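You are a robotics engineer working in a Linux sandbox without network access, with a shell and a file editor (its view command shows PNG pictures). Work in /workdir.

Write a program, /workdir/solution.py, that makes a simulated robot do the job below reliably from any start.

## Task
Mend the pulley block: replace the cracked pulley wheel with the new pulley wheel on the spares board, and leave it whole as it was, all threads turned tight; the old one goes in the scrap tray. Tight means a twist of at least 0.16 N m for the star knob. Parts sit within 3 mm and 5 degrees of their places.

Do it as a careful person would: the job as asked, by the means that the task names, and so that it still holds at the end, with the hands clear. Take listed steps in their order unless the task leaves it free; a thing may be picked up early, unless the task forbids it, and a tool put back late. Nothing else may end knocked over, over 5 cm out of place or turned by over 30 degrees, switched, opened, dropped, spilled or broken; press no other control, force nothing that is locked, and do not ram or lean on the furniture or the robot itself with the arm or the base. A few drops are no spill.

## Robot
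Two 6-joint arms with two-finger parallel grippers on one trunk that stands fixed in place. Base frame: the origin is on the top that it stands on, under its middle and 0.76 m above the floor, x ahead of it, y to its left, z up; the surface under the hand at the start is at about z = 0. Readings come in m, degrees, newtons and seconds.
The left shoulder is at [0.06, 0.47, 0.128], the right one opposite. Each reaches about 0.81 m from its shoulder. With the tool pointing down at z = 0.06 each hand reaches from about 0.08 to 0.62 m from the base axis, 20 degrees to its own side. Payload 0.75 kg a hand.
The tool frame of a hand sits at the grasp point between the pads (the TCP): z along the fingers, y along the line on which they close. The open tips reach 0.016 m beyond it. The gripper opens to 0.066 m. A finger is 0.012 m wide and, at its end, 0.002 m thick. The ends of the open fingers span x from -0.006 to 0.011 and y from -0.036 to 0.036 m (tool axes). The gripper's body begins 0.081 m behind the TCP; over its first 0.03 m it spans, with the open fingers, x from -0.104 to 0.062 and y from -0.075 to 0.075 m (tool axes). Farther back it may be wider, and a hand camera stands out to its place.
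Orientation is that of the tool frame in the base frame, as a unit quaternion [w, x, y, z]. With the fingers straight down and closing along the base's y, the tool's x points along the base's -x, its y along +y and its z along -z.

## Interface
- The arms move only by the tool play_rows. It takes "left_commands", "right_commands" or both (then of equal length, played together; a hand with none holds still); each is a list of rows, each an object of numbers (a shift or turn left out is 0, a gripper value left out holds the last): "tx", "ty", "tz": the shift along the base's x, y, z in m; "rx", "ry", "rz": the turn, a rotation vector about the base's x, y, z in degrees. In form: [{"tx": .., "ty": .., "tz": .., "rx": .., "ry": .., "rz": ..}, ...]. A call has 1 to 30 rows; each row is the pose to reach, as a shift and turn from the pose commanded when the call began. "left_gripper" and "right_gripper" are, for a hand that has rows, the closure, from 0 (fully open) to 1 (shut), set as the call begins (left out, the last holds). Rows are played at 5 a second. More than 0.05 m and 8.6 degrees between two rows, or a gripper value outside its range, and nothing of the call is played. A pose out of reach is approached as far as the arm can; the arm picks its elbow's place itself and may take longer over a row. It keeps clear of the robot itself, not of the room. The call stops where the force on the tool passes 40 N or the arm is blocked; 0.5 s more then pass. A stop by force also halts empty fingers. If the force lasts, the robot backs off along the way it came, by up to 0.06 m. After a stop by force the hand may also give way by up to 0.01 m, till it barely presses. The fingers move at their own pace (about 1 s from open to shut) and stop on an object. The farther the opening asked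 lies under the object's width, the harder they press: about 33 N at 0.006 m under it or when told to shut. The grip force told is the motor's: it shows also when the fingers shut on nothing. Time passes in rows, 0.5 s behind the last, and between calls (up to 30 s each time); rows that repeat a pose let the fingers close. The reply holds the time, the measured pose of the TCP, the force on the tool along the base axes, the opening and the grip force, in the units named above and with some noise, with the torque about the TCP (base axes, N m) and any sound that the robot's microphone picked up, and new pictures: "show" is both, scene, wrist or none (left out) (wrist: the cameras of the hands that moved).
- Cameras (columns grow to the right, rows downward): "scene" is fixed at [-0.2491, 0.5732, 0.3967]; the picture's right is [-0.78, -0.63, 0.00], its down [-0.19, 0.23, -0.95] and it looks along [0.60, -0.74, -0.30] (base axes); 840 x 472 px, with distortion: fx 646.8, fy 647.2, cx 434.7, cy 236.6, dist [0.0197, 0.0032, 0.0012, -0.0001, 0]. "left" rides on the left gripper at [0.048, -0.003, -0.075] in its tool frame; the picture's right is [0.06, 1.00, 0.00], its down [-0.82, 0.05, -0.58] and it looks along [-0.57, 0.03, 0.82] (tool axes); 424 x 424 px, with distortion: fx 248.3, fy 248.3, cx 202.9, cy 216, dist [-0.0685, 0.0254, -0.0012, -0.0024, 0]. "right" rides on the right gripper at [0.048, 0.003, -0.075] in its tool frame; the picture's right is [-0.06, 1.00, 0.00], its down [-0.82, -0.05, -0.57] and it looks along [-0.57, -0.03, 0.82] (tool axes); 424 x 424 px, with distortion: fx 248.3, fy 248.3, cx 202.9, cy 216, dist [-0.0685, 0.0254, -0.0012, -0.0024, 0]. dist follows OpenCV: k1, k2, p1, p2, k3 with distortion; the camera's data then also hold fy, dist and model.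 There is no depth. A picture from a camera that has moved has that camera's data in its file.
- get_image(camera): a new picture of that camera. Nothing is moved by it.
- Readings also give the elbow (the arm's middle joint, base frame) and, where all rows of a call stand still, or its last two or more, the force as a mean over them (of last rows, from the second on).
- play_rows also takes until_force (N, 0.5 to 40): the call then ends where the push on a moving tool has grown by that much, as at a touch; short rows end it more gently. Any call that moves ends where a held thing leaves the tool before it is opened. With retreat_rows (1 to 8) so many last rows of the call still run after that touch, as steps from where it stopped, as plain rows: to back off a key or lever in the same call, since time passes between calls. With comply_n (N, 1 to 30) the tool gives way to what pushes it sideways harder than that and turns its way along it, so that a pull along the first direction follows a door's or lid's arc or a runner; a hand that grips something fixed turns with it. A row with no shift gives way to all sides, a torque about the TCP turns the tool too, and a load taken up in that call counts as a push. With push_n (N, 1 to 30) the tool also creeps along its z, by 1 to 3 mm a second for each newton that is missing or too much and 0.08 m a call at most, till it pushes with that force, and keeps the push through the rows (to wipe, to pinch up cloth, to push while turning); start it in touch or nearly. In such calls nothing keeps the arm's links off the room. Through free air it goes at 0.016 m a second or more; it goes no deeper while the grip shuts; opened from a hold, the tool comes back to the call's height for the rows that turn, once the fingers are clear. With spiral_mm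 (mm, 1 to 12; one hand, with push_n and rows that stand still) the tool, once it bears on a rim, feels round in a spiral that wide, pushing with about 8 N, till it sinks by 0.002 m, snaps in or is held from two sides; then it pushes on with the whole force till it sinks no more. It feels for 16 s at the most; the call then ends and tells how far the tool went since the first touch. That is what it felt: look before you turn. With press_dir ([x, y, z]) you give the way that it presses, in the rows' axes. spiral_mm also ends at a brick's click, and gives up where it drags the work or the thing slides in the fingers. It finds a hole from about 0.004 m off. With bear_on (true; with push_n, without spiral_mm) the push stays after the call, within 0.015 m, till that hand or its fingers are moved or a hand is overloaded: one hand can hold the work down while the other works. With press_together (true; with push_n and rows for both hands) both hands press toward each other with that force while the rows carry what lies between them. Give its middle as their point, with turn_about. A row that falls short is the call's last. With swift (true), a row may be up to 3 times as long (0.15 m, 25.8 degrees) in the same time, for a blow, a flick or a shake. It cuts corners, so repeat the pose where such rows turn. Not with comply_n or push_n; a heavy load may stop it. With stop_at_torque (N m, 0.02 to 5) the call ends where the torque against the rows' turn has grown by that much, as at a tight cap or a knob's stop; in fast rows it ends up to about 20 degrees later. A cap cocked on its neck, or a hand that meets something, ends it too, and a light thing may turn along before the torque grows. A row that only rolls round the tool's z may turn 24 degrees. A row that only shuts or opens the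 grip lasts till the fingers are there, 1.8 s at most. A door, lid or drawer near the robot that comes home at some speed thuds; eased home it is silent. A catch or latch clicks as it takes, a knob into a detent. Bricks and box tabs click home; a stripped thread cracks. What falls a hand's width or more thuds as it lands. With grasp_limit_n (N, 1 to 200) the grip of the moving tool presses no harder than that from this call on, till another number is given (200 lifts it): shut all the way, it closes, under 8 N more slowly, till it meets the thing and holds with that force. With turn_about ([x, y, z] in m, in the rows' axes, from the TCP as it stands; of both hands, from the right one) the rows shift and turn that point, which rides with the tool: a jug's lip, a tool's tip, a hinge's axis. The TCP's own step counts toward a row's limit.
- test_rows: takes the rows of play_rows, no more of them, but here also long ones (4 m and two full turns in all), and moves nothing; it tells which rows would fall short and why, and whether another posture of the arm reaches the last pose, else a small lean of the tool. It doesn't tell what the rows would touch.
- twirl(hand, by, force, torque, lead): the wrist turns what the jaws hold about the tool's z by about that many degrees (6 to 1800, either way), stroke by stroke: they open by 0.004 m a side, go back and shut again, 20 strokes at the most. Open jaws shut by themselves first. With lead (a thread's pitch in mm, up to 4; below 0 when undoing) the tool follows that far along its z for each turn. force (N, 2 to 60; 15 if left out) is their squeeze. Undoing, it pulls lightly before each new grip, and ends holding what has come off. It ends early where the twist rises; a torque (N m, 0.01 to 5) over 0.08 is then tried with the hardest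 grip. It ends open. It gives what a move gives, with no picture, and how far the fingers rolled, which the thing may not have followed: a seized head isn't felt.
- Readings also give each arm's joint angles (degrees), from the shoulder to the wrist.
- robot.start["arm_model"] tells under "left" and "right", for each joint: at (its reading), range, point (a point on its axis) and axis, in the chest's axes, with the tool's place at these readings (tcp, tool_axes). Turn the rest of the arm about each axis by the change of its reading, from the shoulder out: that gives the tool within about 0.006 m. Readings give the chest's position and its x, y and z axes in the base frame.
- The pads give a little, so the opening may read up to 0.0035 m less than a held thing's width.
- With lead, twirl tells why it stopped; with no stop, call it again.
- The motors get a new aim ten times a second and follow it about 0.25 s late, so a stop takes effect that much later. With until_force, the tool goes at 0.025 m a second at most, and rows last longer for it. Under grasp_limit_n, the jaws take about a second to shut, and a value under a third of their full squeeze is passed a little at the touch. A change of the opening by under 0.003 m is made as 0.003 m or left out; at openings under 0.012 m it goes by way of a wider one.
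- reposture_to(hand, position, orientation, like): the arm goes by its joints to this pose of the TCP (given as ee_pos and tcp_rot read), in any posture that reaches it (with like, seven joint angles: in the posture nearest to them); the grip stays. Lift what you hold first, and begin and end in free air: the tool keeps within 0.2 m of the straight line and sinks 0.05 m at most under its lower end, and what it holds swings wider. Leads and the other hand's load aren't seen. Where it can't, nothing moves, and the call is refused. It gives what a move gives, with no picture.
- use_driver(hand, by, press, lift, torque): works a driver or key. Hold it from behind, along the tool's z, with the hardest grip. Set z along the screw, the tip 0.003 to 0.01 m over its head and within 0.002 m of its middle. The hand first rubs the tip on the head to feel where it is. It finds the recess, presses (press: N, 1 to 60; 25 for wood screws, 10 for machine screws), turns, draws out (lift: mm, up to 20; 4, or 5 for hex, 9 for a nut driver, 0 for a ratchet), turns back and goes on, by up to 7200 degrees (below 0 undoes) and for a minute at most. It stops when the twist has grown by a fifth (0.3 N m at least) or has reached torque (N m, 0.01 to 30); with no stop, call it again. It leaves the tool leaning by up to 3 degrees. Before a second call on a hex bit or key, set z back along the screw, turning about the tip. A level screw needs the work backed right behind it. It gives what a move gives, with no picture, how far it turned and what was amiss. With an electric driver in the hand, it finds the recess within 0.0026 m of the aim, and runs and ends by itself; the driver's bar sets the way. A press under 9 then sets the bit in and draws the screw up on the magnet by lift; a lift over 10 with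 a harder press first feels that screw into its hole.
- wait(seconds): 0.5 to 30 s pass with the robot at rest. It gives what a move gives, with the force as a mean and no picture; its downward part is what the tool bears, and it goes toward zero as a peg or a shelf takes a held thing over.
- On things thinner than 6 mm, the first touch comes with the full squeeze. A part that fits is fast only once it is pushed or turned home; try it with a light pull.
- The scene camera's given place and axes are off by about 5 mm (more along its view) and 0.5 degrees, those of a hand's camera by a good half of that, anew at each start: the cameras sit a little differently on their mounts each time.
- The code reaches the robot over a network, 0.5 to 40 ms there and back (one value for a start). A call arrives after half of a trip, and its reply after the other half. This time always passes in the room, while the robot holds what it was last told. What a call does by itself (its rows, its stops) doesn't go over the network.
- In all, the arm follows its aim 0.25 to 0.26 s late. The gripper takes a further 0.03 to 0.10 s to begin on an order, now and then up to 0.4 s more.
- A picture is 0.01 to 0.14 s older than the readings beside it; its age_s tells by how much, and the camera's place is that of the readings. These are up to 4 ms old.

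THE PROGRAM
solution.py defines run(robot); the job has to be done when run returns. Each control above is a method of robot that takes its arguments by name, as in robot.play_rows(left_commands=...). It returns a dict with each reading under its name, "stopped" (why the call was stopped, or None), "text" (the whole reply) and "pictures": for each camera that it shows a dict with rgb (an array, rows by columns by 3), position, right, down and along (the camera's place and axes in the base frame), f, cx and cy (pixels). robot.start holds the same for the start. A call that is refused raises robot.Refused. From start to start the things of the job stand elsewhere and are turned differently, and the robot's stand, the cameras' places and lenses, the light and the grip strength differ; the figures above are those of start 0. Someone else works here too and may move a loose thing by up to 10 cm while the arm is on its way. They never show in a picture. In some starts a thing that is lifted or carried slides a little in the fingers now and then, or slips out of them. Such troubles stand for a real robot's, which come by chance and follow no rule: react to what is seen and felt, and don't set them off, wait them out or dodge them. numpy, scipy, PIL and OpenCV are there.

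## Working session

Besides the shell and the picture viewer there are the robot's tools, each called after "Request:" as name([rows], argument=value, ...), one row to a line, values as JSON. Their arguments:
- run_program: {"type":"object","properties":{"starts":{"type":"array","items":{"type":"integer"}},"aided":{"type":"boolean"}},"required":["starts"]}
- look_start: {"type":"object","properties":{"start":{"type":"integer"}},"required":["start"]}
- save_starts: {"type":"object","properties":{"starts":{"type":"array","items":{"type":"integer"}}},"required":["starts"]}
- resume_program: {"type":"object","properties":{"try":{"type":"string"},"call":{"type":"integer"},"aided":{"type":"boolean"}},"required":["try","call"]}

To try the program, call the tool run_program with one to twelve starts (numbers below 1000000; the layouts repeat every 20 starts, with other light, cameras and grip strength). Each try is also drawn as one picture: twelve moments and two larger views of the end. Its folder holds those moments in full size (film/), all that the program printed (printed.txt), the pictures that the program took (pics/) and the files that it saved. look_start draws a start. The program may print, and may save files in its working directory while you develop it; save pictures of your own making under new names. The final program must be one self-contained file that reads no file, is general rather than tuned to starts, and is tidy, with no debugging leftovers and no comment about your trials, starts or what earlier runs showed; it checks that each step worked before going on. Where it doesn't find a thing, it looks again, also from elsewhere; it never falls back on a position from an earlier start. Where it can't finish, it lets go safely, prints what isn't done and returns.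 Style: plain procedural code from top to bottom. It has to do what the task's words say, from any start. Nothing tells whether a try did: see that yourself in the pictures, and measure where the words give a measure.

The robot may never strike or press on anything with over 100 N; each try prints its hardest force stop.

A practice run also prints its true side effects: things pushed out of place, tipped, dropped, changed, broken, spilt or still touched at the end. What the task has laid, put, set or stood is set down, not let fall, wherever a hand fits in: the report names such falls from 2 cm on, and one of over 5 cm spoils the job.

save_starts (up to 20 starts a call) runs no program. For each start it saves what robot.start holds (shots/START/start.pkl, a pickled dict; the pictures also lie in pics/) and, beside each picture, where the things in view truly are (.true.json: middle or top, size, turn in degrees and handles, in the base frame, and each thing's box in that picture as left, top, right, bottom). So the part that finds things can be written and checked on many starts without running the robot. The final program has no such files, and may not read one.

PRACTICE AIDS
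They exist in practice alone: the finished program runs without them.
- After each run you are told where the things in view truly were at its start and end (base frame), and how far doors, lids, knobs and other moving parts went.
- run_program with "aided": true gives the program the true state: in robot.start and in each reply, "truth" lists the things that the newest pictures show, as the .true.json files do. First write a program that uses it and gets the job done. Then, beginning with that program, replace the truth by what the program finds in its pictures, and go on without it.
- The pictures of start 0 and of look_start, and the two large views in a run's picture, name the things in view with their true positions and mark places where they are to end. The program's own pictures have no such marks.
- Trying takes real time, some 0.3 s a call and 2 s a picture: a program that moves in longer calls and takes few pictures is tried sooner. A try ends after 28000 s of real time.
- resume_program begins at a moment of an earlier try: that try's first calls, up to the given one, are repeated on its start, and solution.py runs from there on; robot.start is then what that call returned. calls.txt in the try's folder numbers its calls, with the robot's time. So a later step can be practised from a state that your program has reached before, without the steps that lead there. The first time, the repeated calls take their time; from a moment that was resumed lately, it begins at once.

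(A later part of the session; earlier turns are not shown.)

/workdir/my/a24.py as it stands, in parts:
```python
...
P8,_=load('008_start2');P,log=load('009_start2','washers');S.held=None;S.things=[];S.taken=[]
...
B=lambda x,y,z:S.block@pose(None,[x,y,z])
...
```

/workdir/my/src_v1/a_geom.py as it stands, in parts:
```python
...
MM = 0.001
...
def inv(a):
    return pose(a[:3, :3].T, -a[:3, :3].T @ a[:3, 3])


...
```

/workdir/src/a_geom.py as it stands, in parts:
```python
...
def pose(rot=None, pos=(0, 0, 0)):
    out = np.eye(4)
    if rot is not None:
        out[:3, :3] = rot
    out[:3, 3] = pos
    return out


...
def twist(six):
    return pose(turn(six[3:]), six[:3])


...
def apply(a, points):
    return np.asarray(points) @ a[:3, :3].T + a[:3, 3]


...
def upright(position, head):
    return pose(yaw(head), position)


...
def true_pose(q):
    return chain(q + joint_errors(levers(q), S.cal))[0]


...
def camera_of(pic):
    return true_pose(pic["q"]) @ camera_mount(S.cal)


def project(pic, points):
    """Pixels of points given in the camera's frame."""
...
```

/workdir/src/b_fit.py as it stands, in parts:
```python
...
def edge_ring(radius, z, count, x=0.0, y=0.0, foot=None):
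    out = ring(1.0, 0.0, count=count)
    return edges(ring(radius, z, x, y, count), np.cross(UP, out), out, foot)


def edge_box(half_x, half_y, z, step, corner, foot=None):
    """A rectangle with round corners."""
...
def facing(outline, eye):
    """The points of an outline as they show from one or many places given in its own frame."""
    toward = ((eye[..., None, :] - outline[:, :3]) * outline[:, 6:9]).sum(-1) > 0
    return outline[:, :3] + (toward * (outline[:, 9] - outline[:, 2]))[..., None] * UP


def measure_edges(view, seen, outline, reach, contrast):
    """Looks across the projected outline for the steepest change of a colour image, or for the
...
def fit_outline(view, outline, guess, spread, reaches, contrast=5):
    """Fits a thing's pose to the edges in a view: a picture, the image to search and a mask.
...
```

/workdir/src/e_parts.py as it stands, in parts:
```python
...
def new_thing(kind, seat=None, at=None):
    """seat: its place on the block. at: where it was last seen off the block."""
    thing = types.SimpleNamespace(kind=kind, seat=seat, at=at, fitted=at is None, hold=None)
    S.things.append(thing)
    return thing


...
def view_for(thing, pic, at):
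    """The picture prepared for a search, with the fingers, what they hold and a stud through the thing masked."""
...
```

View /workdir/my/z.png

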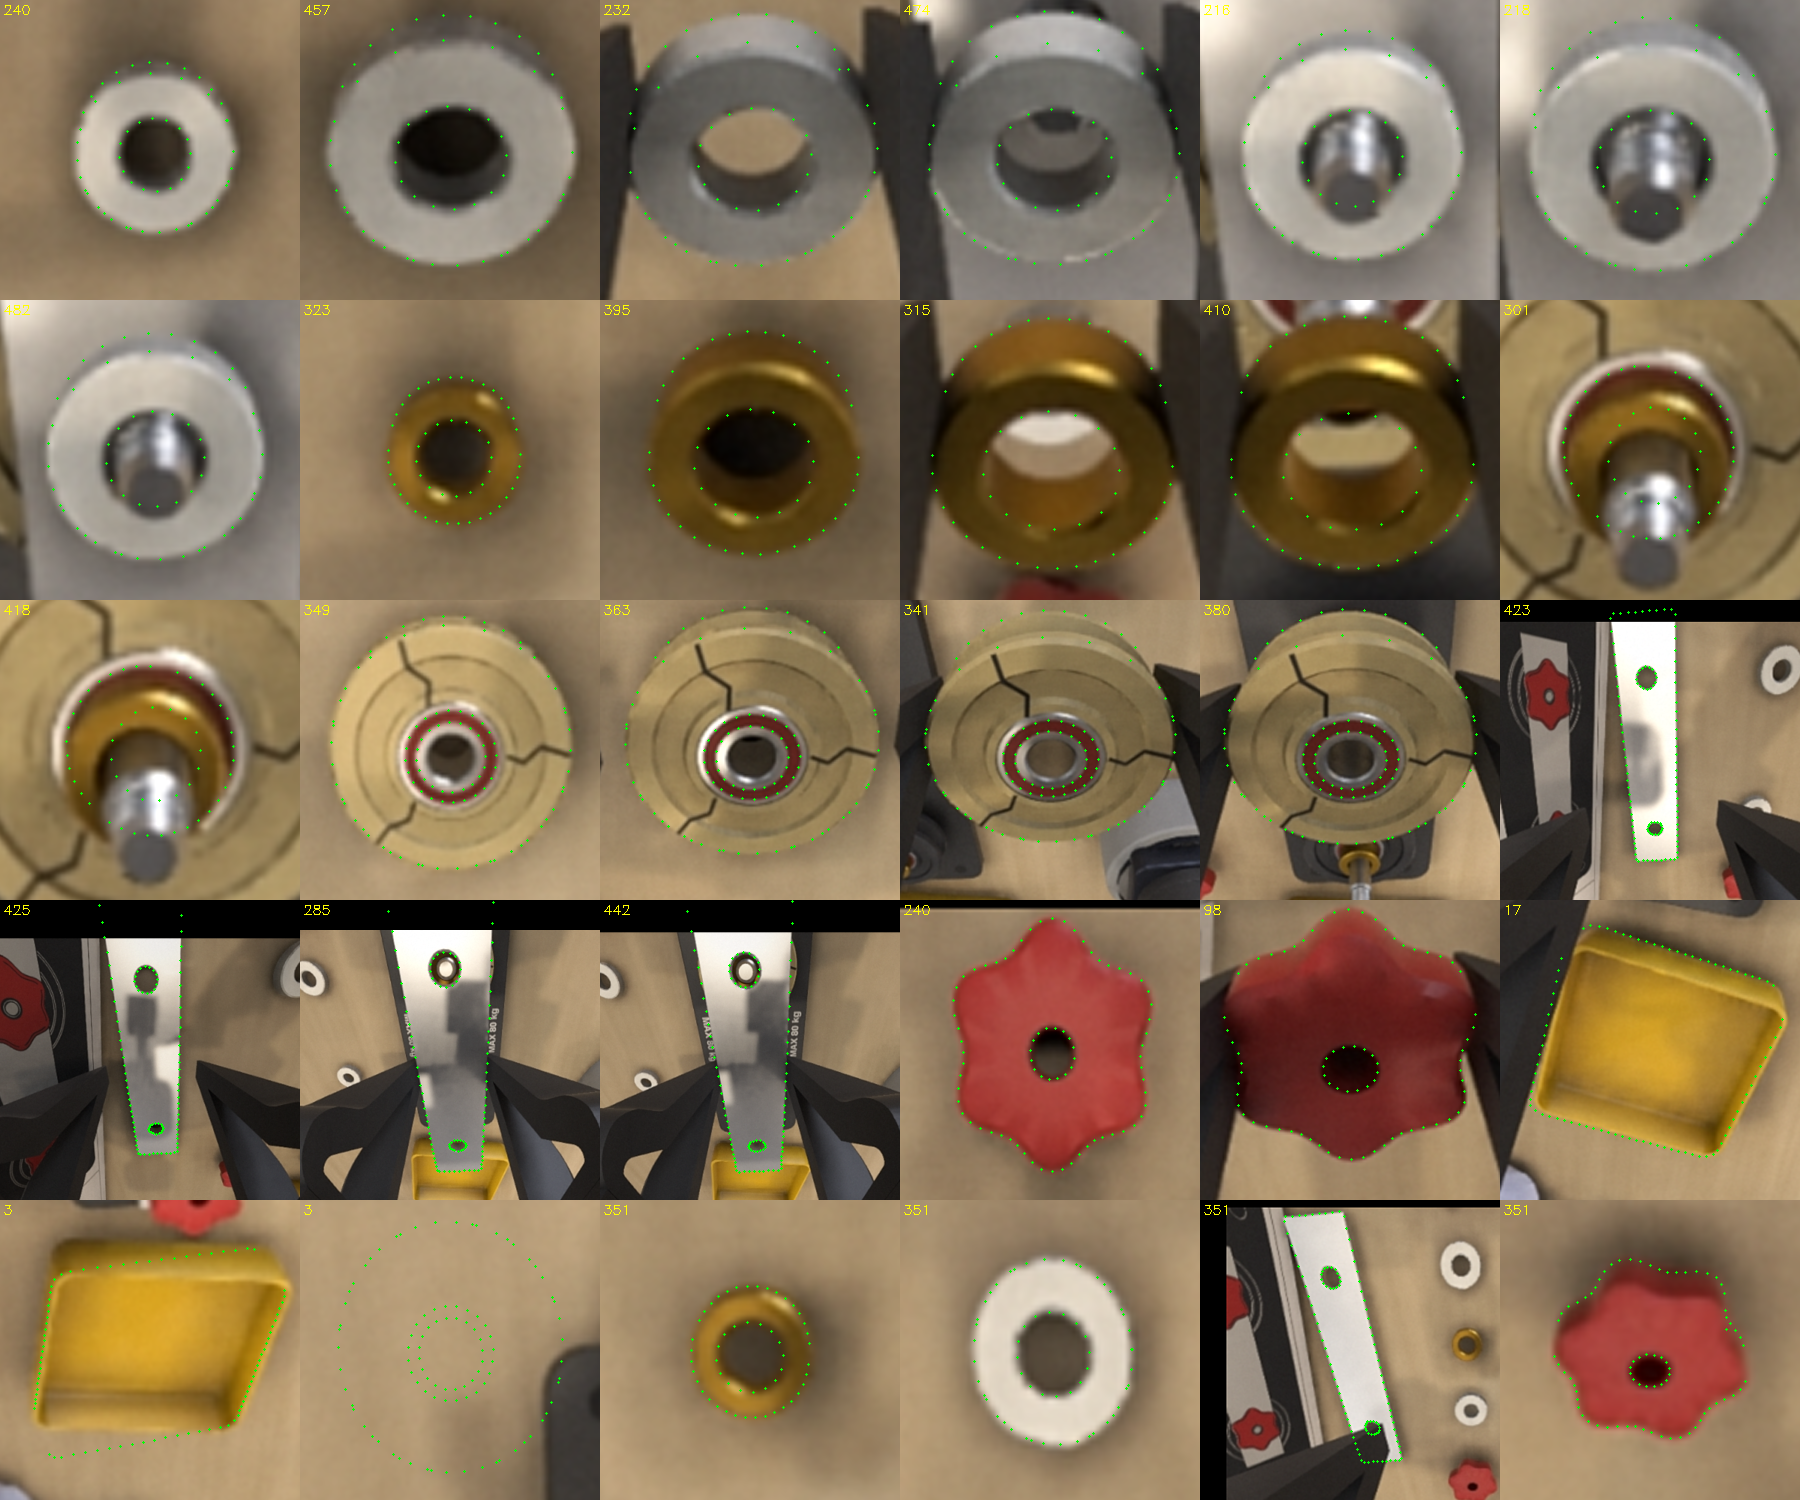

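View /workdir/my/z2.png

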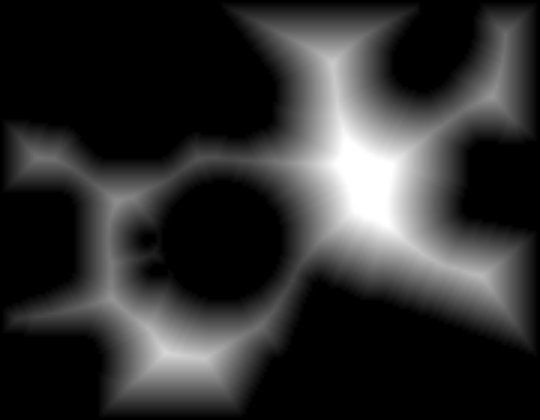

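```bash
cd /workdir && cat > my/a25.py <<'E'
src=open('/workdir/my/a24.py').read()
exec(src[:src.index('ims=[]')])
Hd=lambda n,z,x=-.003:true_pose(P[n]['q'])@pose(np.diag([-1.,1,-1]),[x,0,z])
def bore(r,z,n,foot): return edge_ring(r,z,n,foot=foot)*[1,1,1,1,1,1,-1,-1,-1,1]
def shape(name,fn,g,L,w,th):
    g=np.array(g)*MM;L=list(L)
    for it in range(4):
        D=[];sh=[]
        for i,(pic,at) in enumerate(L):
            v=view_for(th,pic,at);o=fn(g);f=fit_outline(v,o,at,[2,2,.01,.01,.01,3 if th.kind.period else .01],(4,3,2,2));at=f.at;L[i]=(pic,at);sh.append(f.share)
            seen=inv(camera_of(pic))@at
            pts,goal,nr,vis=measure_edges(v,seen,o,2.5,5);al=facing(o,inv(seen)[:3,3]);idx=[np.abs(al-p).sum(1).argmin() for p in pts]
            if len(idx)>15: D.append((pic,seen,idx,goal,nr))
        def res(x):
            o=fn(x[:len(g)]*MM);out=[(x[:len(g)]-g0)*w]
            for i,(pic,seen,idx,goal,nr) in enumerate(D):
                y=x[len(g)+2*i:][:2];T=seen@twist([y[0]*MM,y[1]*MM,0,0,0,0])
                out+=[((project(pic,apply(T,facing(o,inv(seen)[:3,3])[idx]))-goal)*nr).sum(1),y*.1]
            return np.concatenate(out)
        g0=g/MM;r=least_squares(res,np.r_[g/MM,np.zeros(2*len(D))],loss='cauchy',f_scale=.5);g=r.x[:len(g)]*MM
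    print(name,len(D),g/MM,np.median(abs(r.fun)),np.array(sh))
shape('washer',lambda g:np.r_[edge_ring(g[0],g[4],28,foot=g[5]),edge_ring(g[1],.008,16),edge_ring(g[2],.008,16)],[12,11.3,5.5,5.4,7.8,.2],
  [(P[n],B(-.05,-.111,0)) for n in (240,455,457,462)]+[(P[n],B(.04,-.111,0)) for n in (269,487,489,494)]+[(P[n],Hd(n,.0173)) for n in (232,261,469,501,474,505)]+[(P[n],B(-.05,0,.058)) for n in (216,218,482)],[.3,.3,.3,.3,3,3],new_thing(WASHER))
shape('spacer',lambda g:np.r_[edge_ring(g[0],g[1],36,foot=g[2]),bore(g[3],g[4],16,g[5])],[9.9,8.6,.4,5.4,8.6,.4],
  [(P[n],B(-.005,-.111,0)) for n in (323,393,395,400)]+[(P[n],Hd(n,.0173)) for n in (315,312,407,410,404)],[.3,1,1,.3,1,1],new_thing(SPACER))
shape('wheel',lambda g:np.r_[edge_ring(g[0],g[1],36,foot=g[2]),edge_ring(g[3],.02,20),edge_ring(g[4],g[5],24),edge_ring(g[6],g[5],20)],[29,19.8,1,28.5,11,20.8,8.3],
  [(P[n],B(-.099,.112,0)) for n in (349,361,363,367)]+[(P[n],Hd(n,.0155)) for n in (338,341)]+[(P[n],B(-.05,0,.021)) for n in (325,328,330,388)],[.3,1,1,.3,.3,1,.3],new_thing(OLD_WHEEL))
shape('tray',lambda g:np.r_[edge_box(g[0],g[0],g[1],.007,.01,foot=g[2])],[65,32,8],[(P8[n],upright([.203,.134,0],-101)) for n in (3,11,17,29,27,9)],[.1,.1,.1],new_thing(TRAY))
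E
python3 my/a25.py
```

```text
[164.73 139.48 104.77] -0.05
True
washer 17 [11.9  12.07  5.47  5.4   8.3   0.59] 0.21754863239836827 [0.83 0.85 0.83 0.9  0.87 0.88 0.87 0.87 0.81 0.78 0.76 0.78 0.65 0.78 0.77 0.87 0.84]
spacer 9 [9.92 8.62 0.23 5.86 8.7  0.16] 0.2381688035060703 [0.85 0.79 0.92 0.83 0.9  0.83 0.81 0.7  0.84]
wheel 10 [28.94 20.13  2.15 29.03 11.02 21.05  8.28] 0.18765685947299404 [0.8  0.84 0.83 0.76 0.93 0.85 0.95 0.98 0.98 0.97]Traceback (most recent call last):
  File "/workdir/my/a25.py", line 28, in <module>
    shape('tray',lambda g:np.r_[edge_box(g[0],g[0],g[1],.007,.01,foot=g[2])],[65,32,8],[(P8[n],upright([.203,.134,0],-101)) for n in (3,11,17,29,27,9)],[.1,.1,.1],new_thing(TRAY))
    ~~~~~^^^^^^^^^^^^^^^^^^^^^^^^^^^^^^^^^^^^^^^^^^^^^^^^^^^^^^^^^^^^^^^^^^^^^^^^^^^^^^^^^^^^^^^^^^^^^^^^^^^^^^^^^^^^^^^^^^^^^^^^^^^^^^^^^^^^^^^^^^^^^^^^^^^^^^^^^^^^^^^^^^^^^^^^^^
  File "/workdir/my/a25.py", line 20, in shape
    g0=g/MM;r=least_squares(res,np.r_[g/MM,np.zeros(2*len(D))],loss='cauchy',f_scale=.5);g=r.x[:len(g)]*MM
              ~~~~~~~~~~~~~^^^^^^^^^^^^^^^^^^^^^^^^^^^^^^^^^^^^^^^^^^^^^^^^^^^^^^^^^^^^^
    return func(*args, **kwargs)
    result = trf(vector_fun.fun, vector_fun.jac, x0, f0, J0, lb, ub, ftol, xtol,
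                 gtol, max_nfev, x_scale, loss_function, tr_solver,
                 tr_options.copy(), verbose, callback=callback_wrapped)
    return trf_no_bounds(
        fun, jac, x0, f0, J0, ftol, xtol, gtol, max_nfev, x_scale,
        loss_function, tr_solver, tr_options, verbose, callback=callback)
    f_new = fun(x_new)
    self._update_fun()
    ~~~~~~~~~~~~~~~~^^
    self.f = self.fun_wrapped(xp_copy(self.x))
             ~~~~~~~~~~~~~~~~^^^^^^^^^^^^^^^^^
    return np.atleast_1d(self.fun(x))
                         ~~~~~~~~^^^
    return self.f(x, *self.args, **self.kwargs)
           ~~~~~~^^^^^^^^^^^^^^^^^^^^^^^^^^^^^^
  File "/workdir/my/a25.py", line 18, in res
    out+=[((project(pic,apply(T,facing(o,inv(seen)[:3,3])[idx]))-goal)*nr).sum(1),y*.1]
                                ~~~~~~~~~~~~~~~~~~~~~~~~~^^^^^
IndexError: index 82 is out of bounds for axis 0 with size 82
```

```bash
cd /workdir && ls -la . src my runs && cat mk.sh && cat my/dev.py
```

```text
.:
total 76
drwxr-xr-x  9 agent agent  4096 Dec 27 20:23 .
drwxr-xr-x 22 root  root   4096 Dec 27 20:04 ..
drwxr-xr-x  2 agent agent  4096 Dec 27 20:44 __pycache__
-rwxr-xr-x  1 agent agent   138 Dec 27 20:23 mk.sh
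drwxr-xr-x  4 agent agent  4096 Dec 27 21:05 my
drwxr-xr-x  2 agent agent  4096 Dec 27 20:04 pics
drwxr-xr-x 11 agent agent  4096 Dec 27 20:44 runs
drwxr-xr-x 22 agent agent  4096 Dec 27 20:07 shots
-rw-r--r--  1 agent agent 30454 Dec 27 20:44 solution.py
drwxr-xr-x  2 agent agent  4096 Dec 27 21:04 src
drwxr-xr-x  3 agent agent  4096 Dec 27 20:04 start0

my:
total 80612
drwxr-xr-x 4 agent agent     4096 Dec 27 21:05 .
drwxr-xr-x 9 agent agent     4096 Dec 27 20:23 ..
-rw-r--r-- 1 agent agent 34044303 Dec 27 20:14 003_start0.pkl
-rw-r--r-- 1 agent agent 34036794 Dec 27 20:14 003_start4.pkl
drwxr-xr-x 2 agent agent     4096 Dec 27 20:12 __pycache__
-rw-r--r-- 1 agent agent     1373 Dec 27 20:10 a1.py
-rw-r--r-- 1 agent agent     1224 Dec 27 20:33 a10.py
-rw-r--r-- 1 agent agent     1871 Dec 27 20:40 a11.py
-rw-r--r-- 1 agent agent      842 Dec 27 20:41 a12.py
-rw-r--r-- 1 agent agent     1567 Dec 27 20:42 a13.py
-rw-r--r-- 1 agent agent      329 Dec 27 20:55 a14.py
-rw-r--r-- 1 agent agent      657 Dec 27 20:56 a15.py
-rw-r--r-- 1 agent agent     3464 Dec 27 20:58 a16.py
-rw-r--r-- 1 agent agent      899 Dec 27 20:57 a17.py
-rw-r--r-- 1 agent agent     1441 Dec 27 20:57 a18.py
-rw-r--r-- 1 agent agent     1106 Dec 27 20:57 a19.py
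-rw-r--r-- 1 agent agent      559 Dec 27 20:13 a2.py
-rw-r--r-- 1 agent agent     1957 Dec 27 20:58 a20.py
-rw-r--r-- 1 agent agent     1572 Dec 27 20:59 a21.py
-rw-r--r-- 1 agent agent      774 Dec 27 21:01 a22.py
-rw-r--r-- 1 agent agent      829 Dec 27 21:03 a23.py
-rw-r--r-- 1 agent agent     2505 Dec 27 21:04 a24.py
-rw-r--r-- 1 agent agent     2461 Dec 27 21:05 a25.py
-rw-r--r-- 1 agent agent     1167 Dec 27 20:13 a3.py
-rw-r--r-- 1 agent agent     1211 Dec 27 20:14 a4.py
-rw-r--r-- 1 agent agent      488 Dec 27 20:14 a5.py
-rw-r--r-- 1 agent agent     3545 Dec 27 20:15 a6.py
-rw-r--r-- 1 agent agent      555 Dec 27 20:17 a7.py
-rw-r--r-- 1 agent agent     1177 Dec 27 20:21 a8.py
-rw-r--r-- 1 agent agent     1526 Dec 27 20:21 a9.py
-rw-r--r-- 1 agent agent      454 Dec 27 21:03 cal2.pkl
-rw-r--r-- 1 agent agent     1452 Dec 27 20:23 dev.py
-rw-r--r-- 1 agent agent      779 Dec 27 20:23 e1.py
-rw-r--r-- 1 agent agent     1159 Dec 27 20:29 e2.py
-rw-r--r-- 1 agent agent     2007 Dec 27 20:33 e3.py
-rw-r--r-- 1 agent agent     2998 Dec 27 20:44 e4.py
-rw-r--r-- 1 agent agent  3274990 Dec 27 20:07 m0.png
-rw-r--r-- 1 agent agent  3247313 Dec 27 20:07 m1.png
-rw-r--r-- 1 agent agent  3722374 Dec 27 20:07 m2.png
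-rw-r--r-- 1 agent agent  1176182 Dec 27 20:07 m3.png
-rw-r--r-- 1 agent agent     1229 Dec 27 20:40 off.py
-rw-r--r-- 1 agent agent      882 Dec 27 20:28 show.py
drwxr-xr-x 2 agent agent     4096 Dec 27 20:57 src_v1
-rw-r--r-- 1 agent agent     5512 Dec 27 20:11 v0.py
-rw-r--r-- 1 agent agent  2830861 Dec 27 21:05 z.png
-rw-r--r-- 1 agent agent    40444 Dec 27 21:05 z2.png

runs:
total 44
drwxr-xr-x 11 agent agent 4096 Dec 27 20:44 .
drwxr-xr-x  9 agent agent 4096 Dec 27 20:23 ..
drwxr-xr-x  4 agent agent 4096 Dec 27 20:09 002_start0
drwxr-xr-x  4 agent agent 4096 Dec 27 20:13 003_start0
drwxr-xr-x  4 agent agent 4096 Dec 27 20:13 003_start4
drwxr-xr-x  4 agent agent 4096 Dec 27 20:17 004_start7
drwxr-xr-x  4 agent agent 4096 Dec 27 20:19 005_start2
drwxr-xr-x  4 agent agent 4096 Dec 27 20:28 006_start2
drwxr-xr-x  4 agent agent 4096 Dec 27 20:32 007_start2
drwxr-xr-x  4 agent agent 4096 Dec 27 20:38 008_start2
drwxr-xr-x  4 agent agent 4096 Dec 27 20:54 009_start2

src:
total 64
drwxr-xr-x 2 agent agent  4096 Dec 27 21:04 .
drwxr-xr-x 9 agent agent  4096 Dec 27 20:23 ..
-rw-r--r-- 1 agent agent  7787 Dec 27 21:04 a_geom.py
-rw-r--r-- 1 agent agent  5875 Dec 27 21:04 b_fit.py
-rw-r--r-- 1 agent agent  7918 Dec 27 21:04 c_move.py
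-rw-r--r-- 1 agent agent  6381 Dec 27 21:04 d_block.py
-rw-r--r-- 1 agent agent 10774 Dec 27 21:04 e_parts.py
-rw-r--r-- 1 agent agent  3051 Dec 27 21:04 f_bench.py
-rw-r--r-- 1 agent agent  7996 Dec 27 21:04 g_handle.py
#!/bin/sh
# mk.sh EXPERIMENT.py : dev build
cd /workdir; cat src/[a-y]_*.py my/dev.py $1 > solution.py; python3 -m py_compile solution.py
# dev helpers, exec'd after the program's source
import pickle, glob, time, os, copy
np.set_printoptions(precision=2,suppress=True,linewidth=200)
class Rec:
    def __init__(s,robot): s.r=robot;s.start=robot.start;s.Refused=robot.Refused;s.log=[];s.n=0
    def __getattr__(s,name):
        f=getattr(s.r,name)
        def g(**k):
            r=f(**k);s.n+=1;s.log.append((s.n,name,k,r));return r
        return g
def truth(name,r=None):
    t=(r or S.reply).get('truth',[]);t=t['things'] if isinstance(t,dict) else t
    return [(x['centre'],x['yaw'],x['tilt']) for x in t if x['name']==name]
def checkpoint(tag):
    d={k:v for k,v in vars(S).items() if k!='robot'};d['calls']=S.robot.n
    pickle.dump(d,open('ck_%s.pkl'%tag,'wb'));print('checkpoint',tag,'call',S.robot.n)
def restore(robot,path):
    d=pickle.load(open('/workdir/runs/'+path,'rb'));robot.n=d.pop('calls');vars(S).update(d);S.robot=robot
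def st(tag=''):
    h=inv(S.block)@hand();r=S.reply
    print(S.robot.n,tag,'hand',h[:3,3]*1000,'head %.0f'%heading(-h[:3,0]),'z',np.degrees(h[:2,2]),'gap %.1f'%(1000*opening()),r['right_finger_force'],'F',r['right_ft_force'],'M',r['right_moment'],r['stopped'] or '')
def extra():
    print('   >>',[l for l in S.reply['text'].split('\n') if not l.startswith(('left','right_','chest','time','right joints'))])
def run(robot):
    robot=Rec(robot)
    try: experiment(robot)
    finally: pickle.dump((robot.start,robot.log),open('log.pkl','wb'))
```

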